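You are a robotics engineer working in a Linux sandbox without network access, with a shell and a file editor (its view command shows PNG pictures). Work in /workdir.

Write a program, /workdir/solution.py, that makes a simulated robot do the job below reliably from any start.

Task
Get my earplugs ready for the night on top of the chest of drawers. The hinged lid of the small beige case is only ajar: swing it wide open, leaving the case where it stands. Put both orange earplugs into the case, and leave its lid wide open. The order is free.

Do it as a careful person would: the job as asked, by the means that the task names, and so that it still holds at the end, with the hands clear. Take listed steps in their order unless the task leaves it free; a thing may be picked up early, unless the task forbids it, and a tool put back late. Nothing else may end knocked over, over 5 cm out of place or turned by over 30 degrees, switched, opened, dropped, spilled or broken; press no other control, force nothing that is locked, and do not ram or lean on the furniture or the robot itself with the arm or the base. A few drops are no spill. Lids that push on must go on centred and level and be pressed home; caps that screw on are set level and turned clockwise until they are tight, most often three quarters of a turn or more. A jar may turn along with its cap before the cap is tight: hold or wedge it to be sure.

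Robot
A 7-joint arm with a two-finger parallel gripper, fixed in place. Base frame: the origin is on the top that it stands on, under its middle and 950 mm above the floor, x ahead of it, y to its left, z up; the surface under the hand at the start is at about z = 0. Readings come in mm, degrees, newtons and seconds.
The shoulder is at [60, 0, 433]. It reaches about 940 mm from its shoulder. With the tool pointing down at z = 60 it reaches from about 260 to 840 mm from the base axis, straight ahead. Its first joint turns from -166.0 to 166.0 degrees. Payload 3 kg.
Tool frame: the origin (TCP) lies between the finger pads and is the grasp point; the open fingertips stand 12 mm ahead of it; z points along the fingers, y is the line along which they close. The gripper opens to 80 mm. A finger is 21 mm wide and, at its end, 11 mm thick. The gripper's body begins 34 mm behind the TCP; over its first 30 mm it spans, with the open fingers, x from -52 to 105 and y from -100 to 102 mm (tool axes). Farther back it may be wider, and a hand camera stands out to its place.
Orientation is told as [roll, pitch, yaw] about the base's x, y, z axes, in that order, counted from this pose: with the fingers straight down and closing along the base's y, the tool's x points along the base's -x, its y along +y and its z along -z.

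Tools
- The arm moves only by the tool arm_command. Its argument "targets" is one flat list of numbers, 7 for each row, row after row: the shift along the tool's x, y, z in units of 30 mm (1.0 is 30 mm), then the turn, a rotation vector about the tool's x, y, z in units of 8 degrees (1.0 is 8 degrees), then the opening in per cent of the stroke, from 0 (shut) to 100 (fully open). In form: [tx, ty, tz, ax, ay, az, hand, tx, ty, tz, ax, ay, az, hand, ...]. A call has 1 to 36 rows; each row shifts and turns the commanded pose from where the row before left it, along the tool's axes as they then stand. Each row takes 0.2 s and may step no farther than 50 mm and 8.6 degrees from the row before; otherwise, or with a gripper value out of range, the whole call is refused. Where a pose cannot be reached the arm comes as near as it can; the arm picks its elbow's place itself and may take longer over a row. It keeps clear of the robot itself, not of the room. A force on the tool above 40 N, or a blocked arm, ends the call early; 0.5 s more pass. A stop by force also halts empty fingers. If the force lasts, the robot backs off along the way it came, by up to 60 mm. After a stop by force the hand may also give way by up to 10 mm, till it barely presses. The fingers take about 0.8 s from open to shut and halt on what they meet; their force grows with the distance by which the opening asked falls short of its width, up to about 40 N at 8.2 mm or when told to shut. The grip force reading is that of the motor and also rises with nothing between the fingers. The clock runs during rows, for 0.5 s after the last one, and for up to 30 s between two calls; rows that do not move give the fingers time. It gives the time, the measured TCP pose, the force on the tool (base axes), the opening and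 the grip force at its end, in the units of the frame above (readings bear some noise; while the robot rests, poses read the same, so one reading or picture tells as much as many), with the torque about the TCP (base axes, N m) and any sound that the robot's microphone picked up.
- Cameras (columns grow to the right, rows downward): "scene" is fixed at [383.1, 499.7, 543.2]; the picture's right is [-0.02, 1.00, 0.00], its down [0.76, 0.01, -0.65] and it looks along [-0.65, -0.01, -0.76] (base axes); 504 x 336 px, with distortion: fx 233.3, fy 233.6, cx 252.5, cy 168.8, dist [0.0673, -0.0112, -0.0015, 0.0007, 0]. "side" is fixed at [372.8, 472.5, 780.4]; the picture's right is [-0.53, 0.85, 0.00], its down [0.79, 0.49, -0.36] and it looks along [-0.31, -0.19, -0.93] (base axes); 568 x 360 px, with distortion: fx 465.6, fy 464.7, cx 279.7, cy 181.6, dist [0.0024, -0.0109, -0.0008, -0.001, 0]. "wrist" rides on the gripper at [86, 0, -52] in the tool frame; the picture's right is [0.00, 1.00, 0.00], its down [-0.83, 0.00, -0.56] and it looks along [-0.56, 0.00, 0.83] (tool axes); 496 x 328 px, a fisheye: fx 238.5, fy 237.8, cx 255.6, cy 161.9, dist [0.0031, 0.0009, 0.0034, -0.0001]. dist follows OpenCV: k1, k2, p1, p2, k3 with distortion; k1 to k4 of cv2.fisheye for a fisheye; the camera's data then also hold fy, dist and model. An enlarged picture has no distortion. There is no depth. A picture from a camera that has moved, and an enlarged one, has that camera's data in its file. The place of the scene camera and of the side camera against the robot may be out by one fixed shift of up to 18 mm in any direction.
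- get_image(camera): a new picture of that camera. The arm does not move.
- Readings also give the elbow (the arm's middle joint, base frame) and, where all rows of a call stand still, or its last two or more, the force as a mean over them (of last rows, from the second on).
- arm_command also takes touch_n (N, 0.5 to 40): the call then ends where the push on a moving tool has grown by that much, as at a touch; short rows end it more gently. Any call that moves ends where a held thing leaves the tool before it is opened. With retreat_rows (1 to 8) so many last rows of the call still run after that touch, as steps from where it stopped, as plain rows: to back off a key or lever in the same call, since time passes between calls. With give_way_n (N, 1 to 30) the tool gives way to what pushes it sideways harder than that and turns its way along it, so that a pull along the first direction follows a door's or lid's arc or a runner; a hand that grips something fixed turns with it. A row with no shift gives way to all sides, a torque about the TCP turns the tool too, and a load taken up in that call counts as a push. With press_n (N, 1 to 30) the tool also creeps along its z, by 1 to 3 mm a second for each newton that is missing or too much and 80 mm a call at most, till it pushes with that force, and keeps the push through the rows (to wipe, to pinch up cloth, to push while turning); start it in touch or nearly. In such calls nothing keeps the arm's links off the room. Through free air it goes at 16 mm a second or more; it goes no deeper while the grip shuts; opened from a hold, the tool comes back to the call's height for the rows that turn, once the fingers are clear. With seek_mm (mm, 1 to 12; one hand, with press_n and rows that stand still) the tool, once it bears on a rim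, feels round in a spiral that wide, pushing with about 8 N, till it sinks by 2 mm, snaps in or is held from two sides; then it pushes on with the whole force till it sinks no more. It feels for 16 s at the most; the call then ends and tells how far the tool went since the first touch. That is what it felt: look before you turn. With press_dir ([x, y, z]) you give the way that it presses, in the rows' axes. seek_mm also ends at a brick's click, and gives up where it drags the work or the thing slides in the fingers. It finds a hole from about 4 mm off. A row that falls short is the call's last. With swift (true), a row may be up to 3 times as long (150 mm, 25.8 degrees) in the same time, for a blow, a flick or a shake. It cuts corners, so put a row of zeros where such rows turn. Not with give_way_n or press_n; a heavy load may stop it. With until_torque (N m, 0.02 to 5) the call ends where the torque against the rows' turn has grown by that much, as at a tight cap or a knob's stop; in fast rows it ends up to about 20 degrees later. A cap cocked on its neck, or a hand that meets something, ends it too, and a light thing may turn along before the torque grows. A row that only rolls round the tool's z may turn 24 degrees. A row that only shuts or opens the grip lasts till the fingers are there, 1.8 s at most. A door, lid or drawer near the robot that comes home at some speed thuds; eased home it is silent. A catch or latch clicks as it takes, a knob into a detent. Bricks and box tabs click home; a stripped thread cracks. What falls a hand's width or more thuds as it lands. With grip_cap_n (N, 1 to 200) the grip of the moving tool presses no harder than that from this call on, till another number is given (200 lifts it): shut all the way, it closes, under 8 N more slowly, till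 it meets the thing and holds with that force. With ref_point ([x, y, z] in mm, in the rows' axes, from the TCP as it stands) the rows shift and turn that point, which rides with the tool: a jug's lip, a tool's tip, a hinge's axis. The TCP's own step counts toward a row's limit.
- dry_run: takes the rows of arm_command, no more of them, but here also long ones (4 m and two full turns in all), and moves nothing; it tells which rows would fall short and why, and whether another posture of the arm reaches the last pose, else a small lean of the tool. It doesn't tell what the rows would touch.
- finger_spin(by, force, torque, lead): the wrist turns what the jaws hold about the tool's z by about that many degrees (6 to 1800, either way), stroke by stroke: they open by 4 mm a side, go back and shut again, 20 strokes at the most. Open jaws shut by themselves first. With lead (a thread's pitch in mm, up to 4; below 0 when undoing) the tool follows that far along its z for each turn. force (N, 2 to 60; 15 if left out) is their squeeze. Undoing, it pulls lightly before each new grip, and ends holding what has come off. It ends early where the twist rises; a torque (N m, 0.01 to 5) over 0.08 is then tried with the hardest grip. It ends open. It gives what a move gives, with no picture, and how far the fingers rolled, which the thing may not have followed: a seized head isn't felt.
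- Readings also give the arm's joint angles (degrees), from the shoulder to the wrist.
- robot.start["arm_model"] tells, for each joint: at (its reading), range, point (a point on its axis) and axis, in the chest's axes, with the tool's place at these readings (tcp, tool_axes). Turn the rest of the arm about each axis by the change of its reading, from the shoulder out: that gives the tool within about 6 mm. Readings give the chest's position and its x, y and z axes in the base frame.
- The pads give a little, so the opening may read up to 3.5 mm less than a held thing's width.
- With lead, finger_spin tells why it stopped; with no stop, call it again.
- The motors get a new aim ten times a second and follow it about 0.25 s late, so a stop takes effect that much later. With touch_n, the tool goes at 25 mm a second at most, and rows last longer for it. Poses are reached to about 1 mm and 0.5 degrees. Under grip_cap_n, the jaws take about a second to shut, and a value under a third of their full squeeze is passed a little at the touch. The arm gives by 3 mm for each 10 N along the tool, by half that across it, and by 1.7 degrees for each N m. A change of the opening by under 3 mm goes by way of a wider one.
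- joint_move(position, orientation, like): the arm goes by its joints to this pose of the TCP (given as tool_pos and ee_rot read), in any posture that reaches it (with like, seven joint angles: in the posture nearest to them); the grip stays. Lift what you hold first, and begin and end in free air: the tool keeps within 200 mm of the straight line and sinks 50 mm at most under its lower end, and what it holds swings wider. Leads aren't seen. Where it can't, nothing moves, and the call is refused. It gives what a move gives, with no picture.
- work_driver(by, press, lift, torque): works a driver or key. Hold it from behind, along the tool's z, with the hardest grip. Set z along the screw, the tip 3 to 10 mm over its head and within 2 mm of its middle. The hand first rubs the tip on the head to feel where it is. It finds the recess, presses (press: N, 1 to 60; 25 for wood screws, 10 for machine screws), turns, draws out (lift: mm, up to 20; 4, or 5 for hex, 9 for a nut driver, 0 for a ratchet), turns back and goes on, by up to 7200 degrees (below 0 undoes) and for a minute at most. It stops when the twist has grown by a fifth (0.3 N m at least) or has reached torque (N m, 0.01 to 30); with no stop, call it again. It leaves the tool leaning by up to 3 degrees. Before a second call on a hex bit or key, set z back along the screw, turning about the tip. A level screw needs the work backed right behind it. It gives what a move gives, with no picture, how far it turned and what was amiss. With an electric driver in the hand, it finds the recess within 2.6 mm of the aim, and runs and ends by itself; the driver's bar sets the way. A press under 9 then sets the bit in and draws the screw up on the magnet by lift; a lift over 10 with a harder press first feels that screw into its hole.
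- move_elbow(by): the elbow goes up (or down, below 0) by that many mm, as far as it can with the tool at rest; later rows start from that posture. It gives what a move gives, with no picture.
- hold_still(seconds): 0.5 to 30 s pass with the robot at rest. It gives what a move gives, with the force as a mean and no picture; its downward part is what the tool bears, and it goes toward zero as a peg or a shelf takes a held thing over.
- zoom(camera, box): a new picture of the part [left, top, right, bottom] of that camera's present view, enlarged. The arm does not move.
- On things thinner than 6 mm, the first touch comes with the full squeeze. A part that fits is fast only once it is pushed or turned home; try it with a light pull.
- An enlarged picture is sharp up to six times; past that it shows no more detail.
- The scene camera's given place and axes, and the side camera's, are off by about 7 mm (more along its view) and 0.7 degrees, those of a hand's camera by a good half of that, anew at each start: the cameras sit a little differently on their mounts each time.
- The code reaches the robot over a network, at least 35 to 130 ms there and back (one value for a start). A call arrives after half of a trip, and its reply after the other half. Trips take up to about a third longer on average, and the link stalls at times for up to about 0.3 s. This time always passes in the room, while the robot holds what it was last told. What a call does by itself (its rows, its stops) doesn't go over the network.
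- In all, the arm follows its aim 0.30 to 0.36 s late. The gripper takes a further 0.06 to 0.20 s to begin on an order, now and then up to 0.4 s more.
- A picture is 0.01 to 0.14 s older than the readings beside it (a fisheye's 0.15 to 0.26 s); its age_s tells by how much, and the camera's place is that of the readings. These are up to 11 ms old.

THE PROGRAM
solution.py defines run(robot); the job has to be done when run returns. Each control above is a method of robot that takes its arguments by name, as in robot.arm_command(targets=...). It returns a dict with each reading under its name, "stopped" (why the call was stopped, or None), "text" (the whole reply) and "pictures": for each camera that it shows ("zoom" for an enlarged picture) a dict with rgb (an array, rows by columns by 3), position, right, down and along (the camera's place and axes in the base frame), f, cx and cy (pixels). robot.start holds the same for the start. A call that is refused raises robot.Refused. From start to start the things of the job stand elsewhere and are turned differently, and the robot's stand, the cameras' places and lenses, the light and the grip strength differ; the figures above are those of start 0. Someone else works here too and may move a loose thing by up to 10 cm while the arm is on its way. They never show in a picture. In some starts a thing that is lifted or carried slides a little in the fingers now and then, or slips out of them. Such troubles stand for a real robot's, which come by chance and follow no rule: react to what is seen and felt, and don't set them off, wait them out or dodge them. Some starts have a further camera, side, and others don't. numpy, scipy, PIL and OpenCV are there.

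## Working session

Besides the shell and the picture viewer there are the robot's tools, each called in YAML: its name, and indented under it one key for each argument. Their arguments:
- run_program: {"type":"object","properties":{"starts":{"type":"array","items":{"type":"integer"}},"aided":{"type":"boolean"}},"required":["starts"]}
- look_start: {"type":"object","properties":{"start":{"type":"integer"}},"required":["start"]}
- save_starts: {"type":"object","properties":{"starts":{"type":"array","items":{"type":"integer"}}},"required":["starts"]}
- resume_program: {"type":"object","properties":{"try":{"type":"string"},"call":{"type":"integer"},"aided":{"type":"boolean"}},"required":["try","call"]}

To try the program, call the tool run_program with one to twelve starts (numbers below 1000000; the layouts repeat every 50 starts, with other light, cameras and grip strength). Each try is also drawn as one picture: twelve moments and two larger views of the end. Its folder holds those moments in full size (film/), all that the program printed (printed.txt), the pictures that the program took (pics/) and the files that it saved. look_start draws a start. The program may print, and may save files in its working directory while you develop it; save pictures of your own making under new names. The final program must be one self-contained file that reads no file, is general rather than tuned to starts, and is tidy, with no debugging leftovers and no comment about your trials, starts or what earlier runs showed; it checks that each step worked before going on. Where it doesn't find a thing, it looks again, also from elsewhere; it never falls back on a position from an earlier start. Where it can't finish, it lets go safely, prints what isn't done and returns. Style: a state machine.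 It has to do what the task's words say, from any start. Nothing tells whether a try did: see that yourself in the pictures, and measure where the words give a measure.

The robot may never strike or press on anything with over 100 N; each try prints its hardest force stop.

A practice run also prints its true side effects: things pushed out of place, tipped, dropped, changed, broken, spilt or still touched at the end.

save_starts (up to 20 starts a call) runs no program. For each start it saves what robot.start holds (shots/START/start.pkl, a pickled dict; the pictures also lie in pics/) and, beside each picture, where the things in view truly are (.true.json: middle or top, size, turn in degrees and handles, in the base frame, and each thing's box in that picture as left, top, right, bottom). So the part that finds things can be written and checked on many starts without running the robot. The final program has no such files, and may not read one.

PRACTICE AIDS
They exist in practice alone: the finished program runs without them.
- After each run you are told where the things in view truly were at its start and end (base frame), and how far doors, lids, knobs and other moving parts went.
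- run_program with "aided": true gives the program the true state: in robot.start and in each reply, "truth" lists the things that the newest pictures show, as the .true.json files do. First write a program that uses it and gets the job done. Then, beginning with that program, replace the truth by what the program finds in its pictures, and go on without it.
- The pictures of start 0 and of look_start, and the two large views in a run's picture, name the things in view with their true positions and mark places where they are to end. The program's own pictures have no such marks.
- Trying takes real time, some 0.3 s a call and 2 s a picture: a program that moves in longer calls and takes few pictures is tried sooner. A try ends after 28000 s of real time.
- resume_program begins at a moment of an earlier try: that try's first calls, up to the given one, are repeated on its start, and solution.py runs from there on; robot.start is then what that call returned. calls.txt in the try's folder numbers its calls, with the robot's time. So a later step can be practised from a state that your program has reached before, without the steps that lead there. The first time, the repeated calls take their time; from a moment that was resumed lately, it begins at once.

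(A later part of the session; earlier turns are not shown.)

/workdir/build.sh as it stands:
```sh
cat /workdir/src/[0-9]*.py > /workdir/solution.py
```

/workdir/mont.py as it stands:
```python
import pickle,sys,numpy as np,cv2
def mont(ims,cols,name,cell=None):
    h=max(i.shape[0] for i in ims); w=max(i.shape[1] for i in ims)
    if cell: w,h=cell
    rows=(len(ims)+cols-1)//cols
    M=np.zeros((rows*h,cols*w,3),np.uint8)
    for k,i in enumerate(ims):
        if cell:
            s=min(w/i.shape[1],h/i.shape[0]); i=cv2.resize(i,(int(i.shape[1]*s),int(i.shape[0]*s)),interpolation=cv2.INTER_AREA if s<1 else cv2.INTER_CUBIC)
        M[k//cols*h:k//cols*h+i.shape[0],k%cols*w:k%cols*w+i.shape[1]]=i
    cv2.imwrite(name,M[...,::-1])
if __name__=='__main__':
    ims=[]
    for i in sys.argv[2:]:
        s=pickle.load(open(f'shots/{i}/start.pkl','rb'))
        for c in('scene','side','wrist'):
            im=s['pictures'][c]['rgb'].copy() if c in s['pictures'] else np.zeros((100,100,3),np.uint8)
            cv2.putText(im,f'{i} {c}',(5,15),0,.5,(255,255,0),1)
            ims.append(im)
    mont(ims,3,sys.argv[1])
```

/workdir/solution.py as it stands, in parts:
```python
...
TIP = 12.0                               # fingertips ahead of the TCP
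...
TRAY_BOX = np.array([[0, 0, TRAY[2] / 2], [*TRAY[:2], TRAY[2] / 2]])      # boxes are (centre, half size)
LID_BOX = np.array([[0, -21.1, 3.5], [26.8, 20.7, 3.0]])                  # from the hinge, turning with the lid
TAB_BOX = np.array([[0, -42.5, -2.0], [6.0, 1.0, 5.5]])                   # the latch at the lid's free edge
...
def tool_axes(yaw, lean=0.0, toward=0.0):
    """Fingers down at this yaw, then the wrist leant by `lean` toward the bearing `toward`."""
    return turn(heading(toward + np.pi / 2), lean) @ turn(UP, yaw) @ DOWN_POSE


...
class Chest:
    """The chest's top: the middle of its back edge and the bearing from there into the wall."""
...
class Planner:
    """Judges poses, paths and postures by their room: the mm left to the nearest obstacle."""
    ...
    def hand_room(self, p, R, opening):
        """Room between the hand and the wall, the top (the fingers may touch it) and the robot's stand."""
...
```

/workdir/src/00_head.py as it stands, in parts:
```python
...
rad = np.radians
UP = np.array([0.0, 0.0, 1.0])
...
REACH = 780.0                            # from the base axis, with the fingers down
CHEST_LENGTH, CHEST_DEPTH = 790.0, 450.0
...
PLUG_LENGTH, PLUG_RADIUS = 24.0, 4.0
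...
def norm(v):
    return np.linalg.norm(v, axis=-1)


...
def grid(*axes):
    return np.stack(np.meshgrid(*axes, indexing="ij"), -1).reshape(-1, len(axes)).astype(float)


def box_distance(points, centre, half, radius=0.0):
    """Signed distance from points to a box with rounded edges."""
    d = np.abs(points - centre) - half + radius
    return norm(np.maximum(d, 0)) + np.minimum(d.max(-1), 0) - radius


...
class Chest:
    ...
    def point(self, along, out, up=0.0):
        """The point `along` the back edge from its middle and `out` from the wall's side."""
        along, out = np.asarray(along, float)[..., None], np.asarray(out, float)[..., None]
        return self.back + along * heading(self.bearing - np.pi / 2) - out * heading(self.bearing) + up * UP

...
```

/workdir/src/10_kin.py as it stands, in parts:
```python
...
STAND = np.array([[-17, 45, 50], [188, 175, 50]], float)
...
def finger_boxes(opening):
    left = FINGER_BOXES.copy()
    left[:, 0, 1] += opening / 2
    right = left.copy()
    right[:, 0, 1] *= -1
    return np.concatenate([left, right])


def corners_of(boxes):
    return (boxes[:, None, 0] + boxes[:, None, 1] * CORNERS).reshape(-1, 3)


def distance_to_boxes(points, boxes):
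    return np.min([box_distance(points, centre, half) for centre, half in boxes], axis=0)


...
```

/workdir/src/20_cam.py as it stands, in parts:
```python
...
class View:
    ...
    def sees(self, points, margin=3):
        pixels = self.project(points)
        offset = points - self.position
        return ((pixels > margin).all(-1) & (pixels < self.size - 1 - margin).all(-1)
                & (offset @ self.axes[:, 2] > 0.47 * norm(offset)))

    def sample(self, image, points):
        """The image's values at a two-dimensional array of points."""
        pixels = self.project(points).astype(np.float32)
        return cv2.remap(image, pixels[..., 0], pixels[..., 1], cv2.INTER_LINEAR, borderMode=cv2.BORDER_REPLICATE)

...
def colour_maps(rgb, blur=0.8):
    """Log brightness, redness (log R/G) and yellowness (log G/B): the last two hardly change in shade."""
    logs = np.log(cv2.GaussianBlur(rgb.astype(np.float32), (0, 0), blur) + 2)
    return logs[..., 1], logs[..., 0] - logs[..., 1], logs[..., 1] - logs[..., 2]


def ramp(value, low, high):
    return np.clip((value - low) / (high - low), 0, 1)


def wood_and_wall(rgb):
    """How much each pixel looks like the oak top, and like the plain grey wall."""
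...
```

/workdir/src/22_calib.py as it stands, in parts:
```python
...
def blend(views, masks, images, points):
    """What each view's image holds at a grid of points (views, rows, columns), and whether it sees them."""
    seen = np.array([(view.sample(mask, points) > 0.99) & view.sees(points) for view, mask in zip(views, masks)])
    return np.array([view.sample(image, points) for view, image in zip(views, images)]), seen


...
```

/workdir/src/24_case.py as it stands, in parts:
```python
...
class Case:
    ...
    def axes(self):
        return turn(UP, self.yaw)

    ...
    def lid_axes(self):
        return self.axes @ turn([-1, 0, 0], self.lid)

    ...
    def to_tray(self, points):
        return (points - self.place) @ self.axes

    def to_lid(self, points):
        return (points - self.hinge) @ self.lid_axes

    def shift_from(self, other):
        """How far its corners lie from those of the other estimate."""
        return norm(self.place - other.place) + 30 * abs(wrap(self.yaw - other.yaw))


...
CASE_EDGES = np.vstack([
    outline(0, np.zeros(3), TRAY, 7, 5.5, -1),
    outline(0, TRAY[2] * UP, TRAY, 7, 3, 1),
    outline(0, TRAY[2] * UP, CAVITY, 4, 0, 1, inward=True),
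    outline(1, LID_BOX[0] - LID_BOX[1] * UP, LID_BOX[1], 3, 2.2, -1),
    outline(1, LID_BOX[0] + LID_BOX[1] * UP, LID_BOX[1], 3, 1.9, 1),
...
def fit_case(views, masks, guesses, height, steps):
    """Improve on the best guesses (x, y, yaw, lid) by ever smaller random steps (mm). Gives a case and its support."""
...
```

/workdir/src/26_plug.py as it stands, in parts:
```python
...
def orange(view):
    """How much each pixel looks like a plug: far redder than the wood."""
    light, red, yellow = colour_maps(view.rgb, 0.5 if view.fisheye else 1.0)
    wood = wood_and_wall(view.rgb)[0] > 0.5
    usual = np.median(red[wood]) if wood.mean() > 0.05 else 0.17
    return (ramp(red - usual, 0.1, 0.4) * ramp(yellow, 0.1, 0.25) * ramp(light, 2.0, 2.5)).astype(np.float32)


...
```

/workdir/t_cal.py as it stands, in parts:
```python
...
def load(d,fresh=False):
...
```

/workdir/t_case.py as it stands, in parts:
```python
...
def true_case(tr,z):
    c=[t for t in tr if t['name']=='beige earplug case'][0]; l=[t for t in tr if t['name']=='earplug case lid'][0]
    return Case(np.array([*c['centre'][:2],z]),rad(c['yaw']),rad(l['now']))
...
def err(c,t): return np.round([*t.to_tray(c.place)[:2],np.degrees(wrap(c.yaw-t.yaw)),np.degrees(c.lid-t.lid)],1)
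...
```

View /workdir/v/a.png

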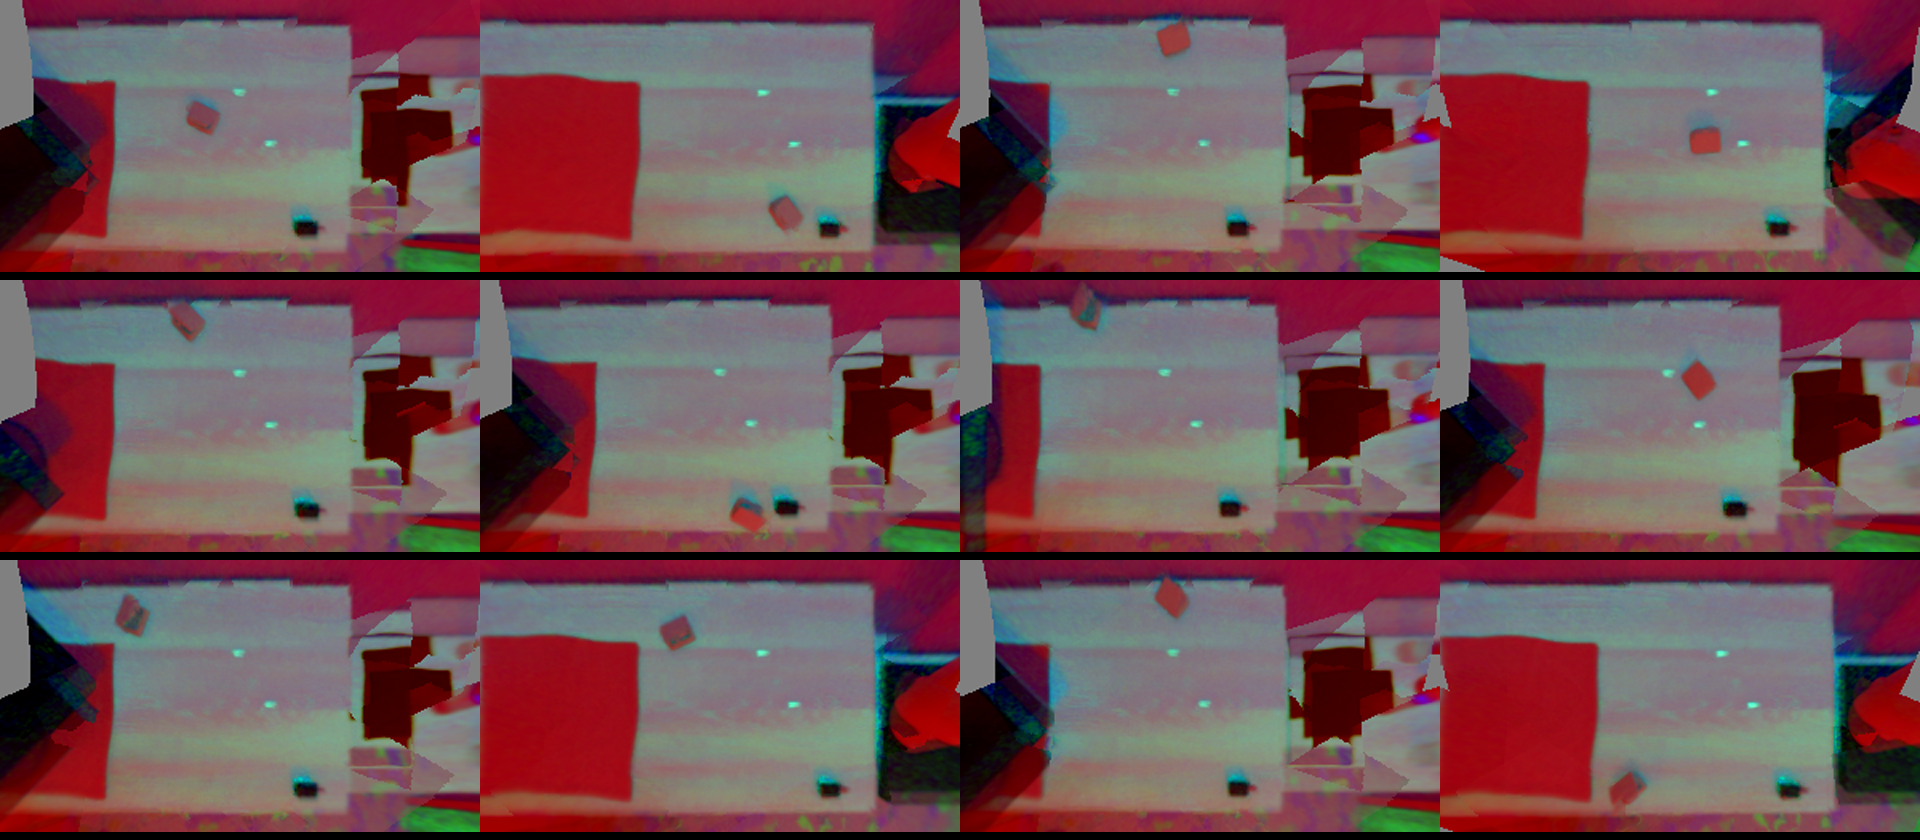

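```bash
cd /workdir; cat > src/28_search.py <<'EOF'
# ---------------------------------------------------------------- searching the top

def against_wood(view, mask):
    """Brightness, redness and yellowness, each less that of the wood in the same picture."""
    maps = np.dstack(colour_maps(view.rgb))
    wood = wood_and_wall(view.rgb)[0] * mask > 0.5
    return maps - np.median(maps[wood] if wood.any() else maps.reshape(-1, 3), 0)


def top_map(views, masks, images, chest, up, cell):
    """The mean of the views' images on a grid of points over the top, where the arm can reach. Gives both."""
    points = chest.point(np.arange(-600, 600, cell)[None], np.arange(0, CHEST_DEPTH, cell)[:, None], up)
    values, seen = blend(views, masks, images, points)
    reached = (norm(points[..., :2]) < REACH) & (box_distance(points, *STAND) > 40)
    return ((values * seen).sum(0) / np.maximum(seen.sum(0), min(2, len(views))) * reached).astype(np.float32), points


def peaks(image, points, least, apart, most):
    image, found = image.copy(), []
    while len(found) < most and image.max() > least:
        found.append(points.reshape(-1, 3)[image.argmax()])
        image[norm(points - found[-1]) < apart] = 0
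    return found


def case_spots(views, masks, chest):
    """Places of pale patches as large as the case, likeliest first."""
    images = []
    for view, mask in zip(views, masks):
        light, red, yellow = cv2.split(against_wood(view, mask))
        images.append(ramp(red + yellow, -0.08, -0.16) * ramp(red, -0.18, -0.15) * ramp(light, -0.9, -0.6))
    pale, points = top_map(views, masks, images, chest, 18, 3)
    return peaks(cv2.GaussianBlur(pale, (0, 0), 4) - cv2.GaussianBlur(pale, (0, 0), 12), points, 0.1, 45, 4)


def plug_spots(views, masks, chest):
    """Places of small orange patches, likeliest first."""
    red, points = top_map(views, masks, [orange(view) for view in views], chest, PLUG_RADIUS, 1.5)
    return peaks(cv2.GaussianBlur(red, (0, 0), 2) - cv2.GaussianBlur(red, (0, 0), 10), points, 0.1, 22, 4)


def clutter_dots(views, masks, chest):
    """Points in dark things that stand on the top."""
    images = []
    for view, mask in zip(views, masks):
        light, red, yellow = cv2.split(against_wood(view, mask))
        images.append(ramp(light, -0.4, -0.7) * ramp(red + yellow, -0.15, -0.3))
    dark, points = top_map(views, masks, images, chest, 14, 3)
    solid = cv2.dilate(cv2.erode((dark > 0.55).astype(np.uint8), np.ones((4, 4))), np.ones((6, 6)))
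    spots = points[::2, ::2][solid[::2, ::2] > 0]
    return np.vstack([spots, spots + 14 * UP])


def case_guesses(spots, lids):
    """Cases (x, y, yaw, lid) at any yaw around each spot."""
    around = grid([-5, 0, 5], [-5, 0, 5], rad(np.arange(0, 360, 15)), lids)
    around[:, :2] -= 14 * (1 - np.cos(around[:, 3:])) * np.column_stack([-np.sin(around[:, 2]), np.cos(around[:, 2])])
    return np.vstack([around + [*spot[:2], 0, 0] for spot in spots])


EOF
sh build.sh; cat > t_search.py <<'EOF'
from t_case import *
np.set_printoptions(precision=1,suppress=True,linewidth=190)
for d in sorted(glob.glob(sys.argv[1])):
    o,i,mount,ch,views,masks=load(d); tr=sum([x[1]['truth'] for x in o['survey']],[])+o['start']['truth']; T=true_case(tr,ch.height)
    tp=np.array([t['centre'] for t in tr if t['name']=='orange earplug']); cg=np.array([t['centre'] for t in tr if 'charger' in t['name']][0])
    t=time.time(); S=case_spots(views,masks,ch); P=plug_spots(views,masks,ch); D=clutter_dots(views,masks,ch); t1=time.time()-t
    print(i,[round(norm((s-T.place)[:2])) for s in S],[round(norm(tp-p).min(),1).item() for p in P],len(D),(norm(D-cg)<45).sum(),(norm(D-T.place)<45).sum(),round(t1,1),end=' ')
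    t=time.time()
    for s in S:
        vs=sorted(range(4),key=lambda k:norm(views[k].position-s)+1000*(1-views[k].sample(masks[k],s[None,None])[0,0]*views[k].sees(s)))[:3]
        c,sup=fit_case([views[k] for k in vs],[masks[k] for k in vs],case_guesses([s],rad([25,65,110])),ch.height,(3,1.5,.8))
        print(err(c,T) if norm(c.place-T.place)<30 else '',round(sup,2),end=' ')
    print(round(time.time()-t,1))
EOF
python3 t_search.py 'runs/01[01]_start*'
```

```text
2 [2, 285, 279, 271] [1.5, 2.2] 886 66 0 1.0 [ 0.7 -2.9 -0.2  6.3] 0.6  -0.33  -0.32  -0.33 5.3
3 [24, 433, 406, 444] [1.5, 2.3] 826 60 9 0.9 [  3.    0.3  -5.3 -23.3] 0.34  -0.41  -0.58  -0.31 5.3
0 [1, 261, 310, 257] [1.6, 2.3] 462 76 0 0.8 [ 0.9 -0.6  1.   1.2] 0.64  -0.32  -0.47  -0.29 5.2
10 [5, 200, 360, 265] [3.1, 2.4] 1468 60 0 0.9 [-0.4 -2.1 -0.5 -1.4] 0.68  -0.28  -0.34  -0.24 5.3
19 [4, 410, 404, 444] [4.2, 3.7] 604 66 0 0.9 [ 0.8 -1.2 -0.9 12.9] 0.72  -0.39  -0.3  -0.41 5.4
22 [4, 357, 215, 240] [4.1, 3.5] 666 66 0 0.9 [ 0.9 -0.8 -1.6 -2. ] 0.62  -0.34  -0.18  -0.48 5.5
23 [1, 434, 400, 533] [3.2, 2.2] 604 68 2 0.9 [-0.5 -0.2  1.7 -0.1] 0.5  -0.33  -0.39  -0.17 5.3
29 [171, 303, 3, 127] [3.0, 2.0] 562 80 0 0.9  -0.39  -0.51 [ 1.3  0.1 -1.9 -0.2] 0.81  -0.27 5.3
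3 [24, 433, 407, 612] [1.2, 2.1] 838 58 9 0.8 [  1.4   1.   -7.5 -22.9] 0.36  -0.37  -0.59  -0.23 5.2
4 [2, 418, 337, 348] [1.9, 2.4] 636 76 0 0.9 [ 0.3 -0.1  0.1  5. ] 0.6  -0.51  -0.41  -0.18 5.5
42 [11, 370, 380, 580] [1.7, 3.2] 580 68 0 0.9 [-1.5  3.2  1.  -1.1] 0.68  -0.32  -0.43  -0.21 5.4
47 [2, 355, 517, 343] [2.7, 2.6] 1476 68 0 0.9 [-1.  -0.7 -0.2  0.2] 0.66  -0.35  -0.32  -0.3 5.7
48 [5, 452, 410, 405] [3.9, 3.4] 760 68 0 0.9 [ 0.5  0.7  0.5 -0.4] 0.51  -0.46  -0.45  -0.33 5.5
7 [6, 413, 143, 464] [3.3, 1.6] 1258 56 0 0.9 [ -1.6   0.5  -0.7 -17. ] 0.46  -0.21  -0.34  -0.28 5.5
```

```bash
cd /workdir; python3 - <<'EOF'
s=open('src/28_search.py').read()
a=s.index('def case_spots'); b=s.index('def plug_spots')
s=s[:a]+'''def case_spots(views, masks, chest):
    """Places of pale patches as large as the case with wood around them, likeliest first."""
    tints = [cv2.split(against_wood(view, mask)) for view, mask in zip(views, masks)]
    woods = [ramp(red + yellow, -0.16, -0.08) for _, red, yellow in tints]
    pales = [(1 - wood) * ramp(red, -0.185, -0.15) * ramp(light, -0.9, -0.6) for wood, (light, red, _) in zip(woods, tints)]
    pale, points = top_map(views, masks, pales, chest, 15, 3)
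    around = cv2.GaussianBlur(top_map(views, masks, woods, chest, 0, 3)[0], (0, 0), 16)
    return peaks(cv2.GaussianBlur(pale, (0, 0), 5, borderType=cv2.BORDER_CONSTANT) * around, points, 0.1, 45, 4)


'''+s[b:]
a=s.index('    solid = cv2.dilate'); b=s.index('    spots = points[::2')
s=s[:a]+'''    _, labels, stats, _ = cv2.connectedComponentsWithStats(cv2.erode((dark > 0.55).astype(np.uint8), np.ones((4, 4))))
    solid = cv2.dilate((stats[labels, cv2.CC_STAT_AREA] < 500).astype(np.uint8), np.ones((6, 6)))
'''+s[b:]
s=s.replace('"""Points in dark things that stand on the top."""','"""Points in small dark things that stand on the top."""')
open('src/28_search.py','w').write(s)
s=open('t_search.py').read()
s=s.replace("for s in S:\n","for s in S[:1]:\n")
open('t_search.py','w').write(s)
EOF
sh build.sh; python3 t_search.py 'runs/01[01]_start*'
```

```text
2 [2, 481, 262, 394] [1.5, 2.2] 422 66 0 1.1 [ 0.5 -2.2 -0.7  5.5] 0.61 1.4
3 [6, 546, 412, 421] [1.5, 2.3] 184 60 9 1.0 [ 0.4 -0.9 -0.6 -1.4] 0.53 1.4
0 [1, 375, 255, 267] [1.6, 2.3] 462 76 0 1.0 [ 0.9 -0.6  1.   1.2] 0.64 1.4
10 [2, 254, 96, 46] [3.1, 2.4] 276 60 0 1.0 [-0.7 -2.2 -1.3  0.2] 0.67 1.4
19 [1, 438, 404, 411] [4.2, 3.7] 84 66 0 1.0 [-0.5 -1.4 -1.6 13.2] 0.71 1.4
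22 [4, 290, 267, 246] [4.1, 3.5] 666 66 0 1.0 [ 0.9 -0.8 -1.6 -2. ] 0.62 1.4
23 [1, 498, 396, 391] [3.2, 2.2] 192 68 2 1.0 [-0.5 -0.2  1.7 -0.1] 0.5 1.4
29 [5, 173, 193, 237] [3.0, 2.0] 144 80 0 1.0 [1.5 0.4 1.4 0.9] 0.8 1.4
3 [6, 547, 421, 409] [1.2, 2.1] 198 58 9 1.0 [ 0.2 -0.4  1.1 -0.5] 0.53 1.4
4 [2, 315, 337, 362] [1.9, 2.4] 76 76 0 1.1 [-0.   0.5 -0.6  4.1] 0.61 1.4
42 [7, 548, 366, 359] [1.7, 3.2] 146 68 0 1.0 [-0.9  2.7  2.1 -1.3] 0.67 1.3
47 [2, 332, 421, 399] [2.7, 2.6] 242 68 0 0.9 [-1.  -0.7 -0.2  0.2] 0.66 1.3
48 [2, 442, 405, 414] [3.9, 3.4] 196 68 0 0.9 [ 0.4  0.6 -0.1  0.8] 0.51 1.3
7 [3, 42, 291, 236] [3.3, 1.6] 174 56 0 0.9 [ -0.9   0.8  -1.5 -15.6] 0.45 1.3
```

```bash
cd /workdir; python3 - <<'EOF'
s=open('src/24_case.py').read()
s=s.replace('''    def shift_from(self''','''    def dots(self):
        """Points on its surface, in and around the tray and on the lid."""
        rim = CASE_EDGES[CASE_EDGES[:, 0] == 0]
        tray = rim[:, 2:5] + rim[:, 1:2] * (rim[:, 5:8] + rim[:, 8:]) * 0.8
        lid = np.vstack([surface_dots(LID_BOX, 6), surface_dots(TAB_BOX, 4)])
        return np.vstack([self.place + tray @ self.axes.T, self.hinge + lid @ self.lid_axes.T])

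    def distance(self, points):
        """From points to the case, whose tray counts as solid."""
        on_lid = self.to_lid(points)
        return np.min([box_distance(self.to_tray(points), *TRAY_BOX, 3), box_distance(on_lid, *LID_BOX, 2),
                       box_distance(on_lid, *TAB_BOX)], 0)

    def shift_from(self''')
open('src/24_case.py','w').write(s)
s=open('src/10_kin.py').read()
s=s.replace('''def distance_to_boxes''','''def surface_dots(box, spacing):
    unit = grid(*(np.linspace(-1, 1, 1 + int(np.ceil(2 * half / spacing))) for half in box[1]))
    return box[0] + box[1] * unit[np.abs(unit).max(1) > 0.999]


def distance_to_boxes''')
open('src/10_kin.py','w').write(s)
EOF
cat > src/44_lid.py <<'EOF'
# ---------------------------------------------------------------- swinging the lid

def finger_dots(opening):
    return np.vstack([surface_dots(box, 3 if box[0, 2] > -5 else 7) for box in finger_boxes(opening)])


def push_depth(offsets, spots):
    """How far fingers (dots around a spot of the lid's plane, in its axes) must sink to just touch its underside."""
    x, y, z = offsets[..., 0] + spots[:, :1], offsets[..., 1] + spots[:, 1:], offsets[..., 2]
    depth = -np.inf
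    for centre, half in (LID_BOX, TAB_BOX):
        beside = np.maximum(np.abs(x) - half[0], np.abs(y - centre[1]) - half[1])
        depth = np.maximum(depth, (z - 4 * np.maximum(beside + 0.7, 0)).max(1) - centre[2] + half[2])
    return depth


def lid_contacts(case, R, tips, spots, dots):
    """TCPs at which hands bear on the lid from below, a fingertip under a spot; and how steeply they would slip."""
    offsets = ((dots - tips[:, None]) @ (R.transpose(0, 2, 1) @ case.lid_axes)).astype(np.float32)
    depth = push_depth(offsets, spots)
    slopes = [np.maximum(*(np.abs(push_depth(offsets, spots + 2.5 * sign * way) - depth) for sign in (-1, 1))) / 2.5
              for way in np.eye(2, dtype=np.float32)]
    tcp = case.hinge + np.column_stack([spots, -depth]) @ case.lid_axes.T - np.einsum("nij,nj->ni", R, tips)
    return tcp, np.hypot(*slopes)


def scoops(case, opening, R):
    """Ways for hands at these orientations to set a fingertip under the lid: orientations, tips and spots."""
    corners = corners_of(finger_boxes(opening)[[0, 4]])
    corners = corners[corners[:, 2] > TIP - 1]
    rows = []
    for ends in ([corners] if opening < 40 else np.split(corners, 2)):
        lead = np.exp((R[:, :, 2] + 1.2 * UP)[:, None] @ R @ ends.T / 2)[:, 0]
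        tips = lead @ ends / lead.sum(1, keepdims=True)
        rows += [(R, tips, np.tile(spot, (len(R), 1))) for spot in grid([-21, -15, 0, 15, 21], [-33, -36])]
    R, tips, spots = (np.concatenate(part) for part in zip(*rows))
    return R, tips, spots.astype(np.float32)


EOF
sh build.sh; cat > t_scoop.py <<'EOF'
from solution import *
import time
np.set_printoptions(precision=1,suppress=True,linewidth=190)
case=Case(np.zeros(3),0,rad(29.6))
pl=Planner(None); pl.chest=Chest(np.array([0,2000,0.]),np.pi/2); pl.stand_room=lambda p:np.full(p.shape[:-1],1e3)
for db in (0,20,40,60,80,100,120):
  res=[]; t=time.time()
  G=grid([30,38,45,52,58],np.arange(-180,180,15)); b=rad(-90+db)
  R0=np.array([tool_axes(b+rad(r),rad(l),b) for l,r in G])
  for op in (0,20,80):
    R,tips,spots=scoops(case,op,R0); g=np.tile(G,(len(R)//len(G),1)); dots=finger_dots(op)
    p,sl=lid_contacts(case,R,tips,spots,dots)
    n=case.lid_axes[:,2]; p0=p-4*n; u=-R[:,:,2]; u=u-(u@n)[:,None]*n; u/=norm(u)[:,None]
    k=np.flatnonzero((sl<1.6)&(pl.hand_room(p0,R,op)>3))
    cl=np.min([case.distance((p0[k]+s*u[k])[:,None]+dots@R[k].transpose(0,2,1)).min(1) for s in(0,4,8,14,22)],0) if len(k) else np.zeros(0)
    k,cl=k[cl>1.8],cl[cl>1.8]
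    if not len(k): continue
    S=np.array([sl[k]]+[lid_contacts(replace(case,lid=rad(a)),R[k],tips[k],spots[k],dots)[1] for a in(50,70,90,113)]).T
    for j,kk in enumerate(k): res.append(((S[j]**2).mean(),op,g[kk],spots[kk],S[j],round(cl[j],1),round(pl.hand_room(p0[kk],R[kk],op))))
  res.sort(key=lambda r:r[0]); print('bearing',db,len(res),round(time.time()-t,1))
  for op in (0,20,80):
    for r in [r for r in res if r[1]==op][:2]: print('   ',round(r[0],2),*r[1:])
EOF
python3 t_scoop.py
```

```text
bearing 0 480 2.3
    0.01 0 [52. 15.] [-21. -36.] [0.3 0.  0.  0.  0. ] 3.2 3
    0.01 0 [ 52. -15.] [ 21. -36.] [0.3 0.  0.  0.  0. ] 3.2 3
    0.0 20 [52.  0.] [  0. -36.] [0.2 0.  0.  0.  0. ] 3.6 10
    0.01 20 [45.  0.] [  0. -36.] [0.2 0.  0.  0.  0. ] 4.0 20
    0.0 80 [ 52. -15.] [-21. -36.] [0.1 0.  0.  0.  0. ] 3.4 14
    0.0 80 [ 52. -15.] [ 15. -36.] [0.1 0.  0.  0.  0. ] 3.4 14
bearing 20 344 2.1
    0.03 0 [ 52. -15.] [ 21. -36.] [0.2 0.  0.1 0.2 0.3] 3.1 4
    0.04 0 [ 45. -15.] [ 21. -33.] [0.3 0.  0.1 0.2 0.2] 1.8 11
    0.02 20 [ 45. -15.] [ 15. -36.] [0.4 0.  0.  0.  0. ] 3.8 11
    0.04 20 [ 45. -15.] [ 21. -36.] [0.4 0.  0.1 0.2 0.2] 4.0 11
    0.01 80 [52. 30.] [ 21. -36.] [0.2 0.  0.  0.  0. ] 3.0 6
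    0.01 80 [ 52. -30.] [ 15. -36.] [0.2 0.  0.  0.  0.2] 2.5 6
bearing 40 202 1.9
    0.12 0 [ 38. -30.] [ 15. -36.] [0.6 0.2 0.1 0.3 0.4] 3.5 7
    0.14 0 [ 38. -30.] [ 21. -36.] [0.7 0.2 0.1 0.2 0.4] 3.4 7
    0.12 20 [ 38. -30.] [ 21. -36.] [0.6 0.2 0.1 0.3 0.4] 3.6 3
    0.14 20 [ 38. -30.] [ 15. -36.] [0.7 0.2 0.1 0.3 0.4] 3.7 3
    0.03 80 [ 45. -60.] [ 15. -36.] [0.4 0.  0.  0.  0. ] 3.7 5
    0.03 80 [ 45. 120.] [ 15. -36.] [0.4 0.  0.  0.  0. ] 3.7 6
bearing 60 139 1.6
    0.28 0 [ 30. -45.] [ 15. -36.] [0.8 0.6 0.2 0.3 0.5] 3.2 7
    0.28 0 [ 30. 135.] [ 15. -36.] [0.8 0.6 0.2 0.3 0.5] 3.2 8
    0.29 20 [ 30. -45.] [ 21. -36.] [0.9 0.6 0.2 0.3 0.5] 3.1 5
    0.29 20 [ 30. 135.] [ 21. -36.] [0.9 0.6 0.2 0.3 0.5] 3.1 5
    0.07 80 [52. 15.] [ 21. -36.] [0.4 0.1 0.  0.  0.5] 3.1 12
    0.13 80 [58. 15.] [ 21. -36.] [0.5 0.  0.  0.  0.6] 1.8 4
bearing 80 108 1.3
    0.12 0 [52.  0.] [ 21. -36.] [0.5 0.3 0.1 0.  0.5] 2.5 4
    0.58 0 [ 30. -45.] [ 21. -33.] [1.1 0.6 0.5 0.6 0.7] 2.7 4
    0.65 20 [45. 15.] [ 21. -36.] [1.2 1.  0.8 0.2 0.5] 2.6 8
    0.65 20 [45. 15.] [ 21. -33.] [1.2 1.  0.8 0.2 0.5] 2.4 6
    0.11 80 [ 58. -15.] [ 21. -36.] [0.6 0.4 0.2 0.2 0.2] 2.4 3
    0.32 80 [ 52. -15.] [ 21. -33.] [0.8 0.7 0.5 0.4 0.4] 2.4 10
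bearing 100 31 1.0
    2.05 0 [ 30. -45.] [ 21. -36.] [1.4 1.1 1.3 1.5 1.7] 2.6 6
    2.05 0 [ 30. 135.] [ 21. -36.] [1.4 1.1 1.3 1.5 1.7] 2.6 6
    11.35 20 [ 30. -30.] [ 21. -33.] [1.5 2.6 4.  4.  4. ] 2.1 11
    0.33 80 [ 52. -30.] [ 21. -36.] [0.8 0.8 0.5 0.3 0. ] 3.3 3
    0.68 80 [ 45. -30.] [ 21. -33.] [1.1 1.2 0.8 0.4 0. ] 2.8 10
bearing 120 2 1.0
    1.91 80 [ 38. -45.] [ 21. -36.] [1.5 1.6 1.7 1.3 0. ] 1.9 13
    1.91 80 [ 38. 135.] [ 21. -36.] [1.5 1.6 1.7 1.3 0. ] 1.9 14
```

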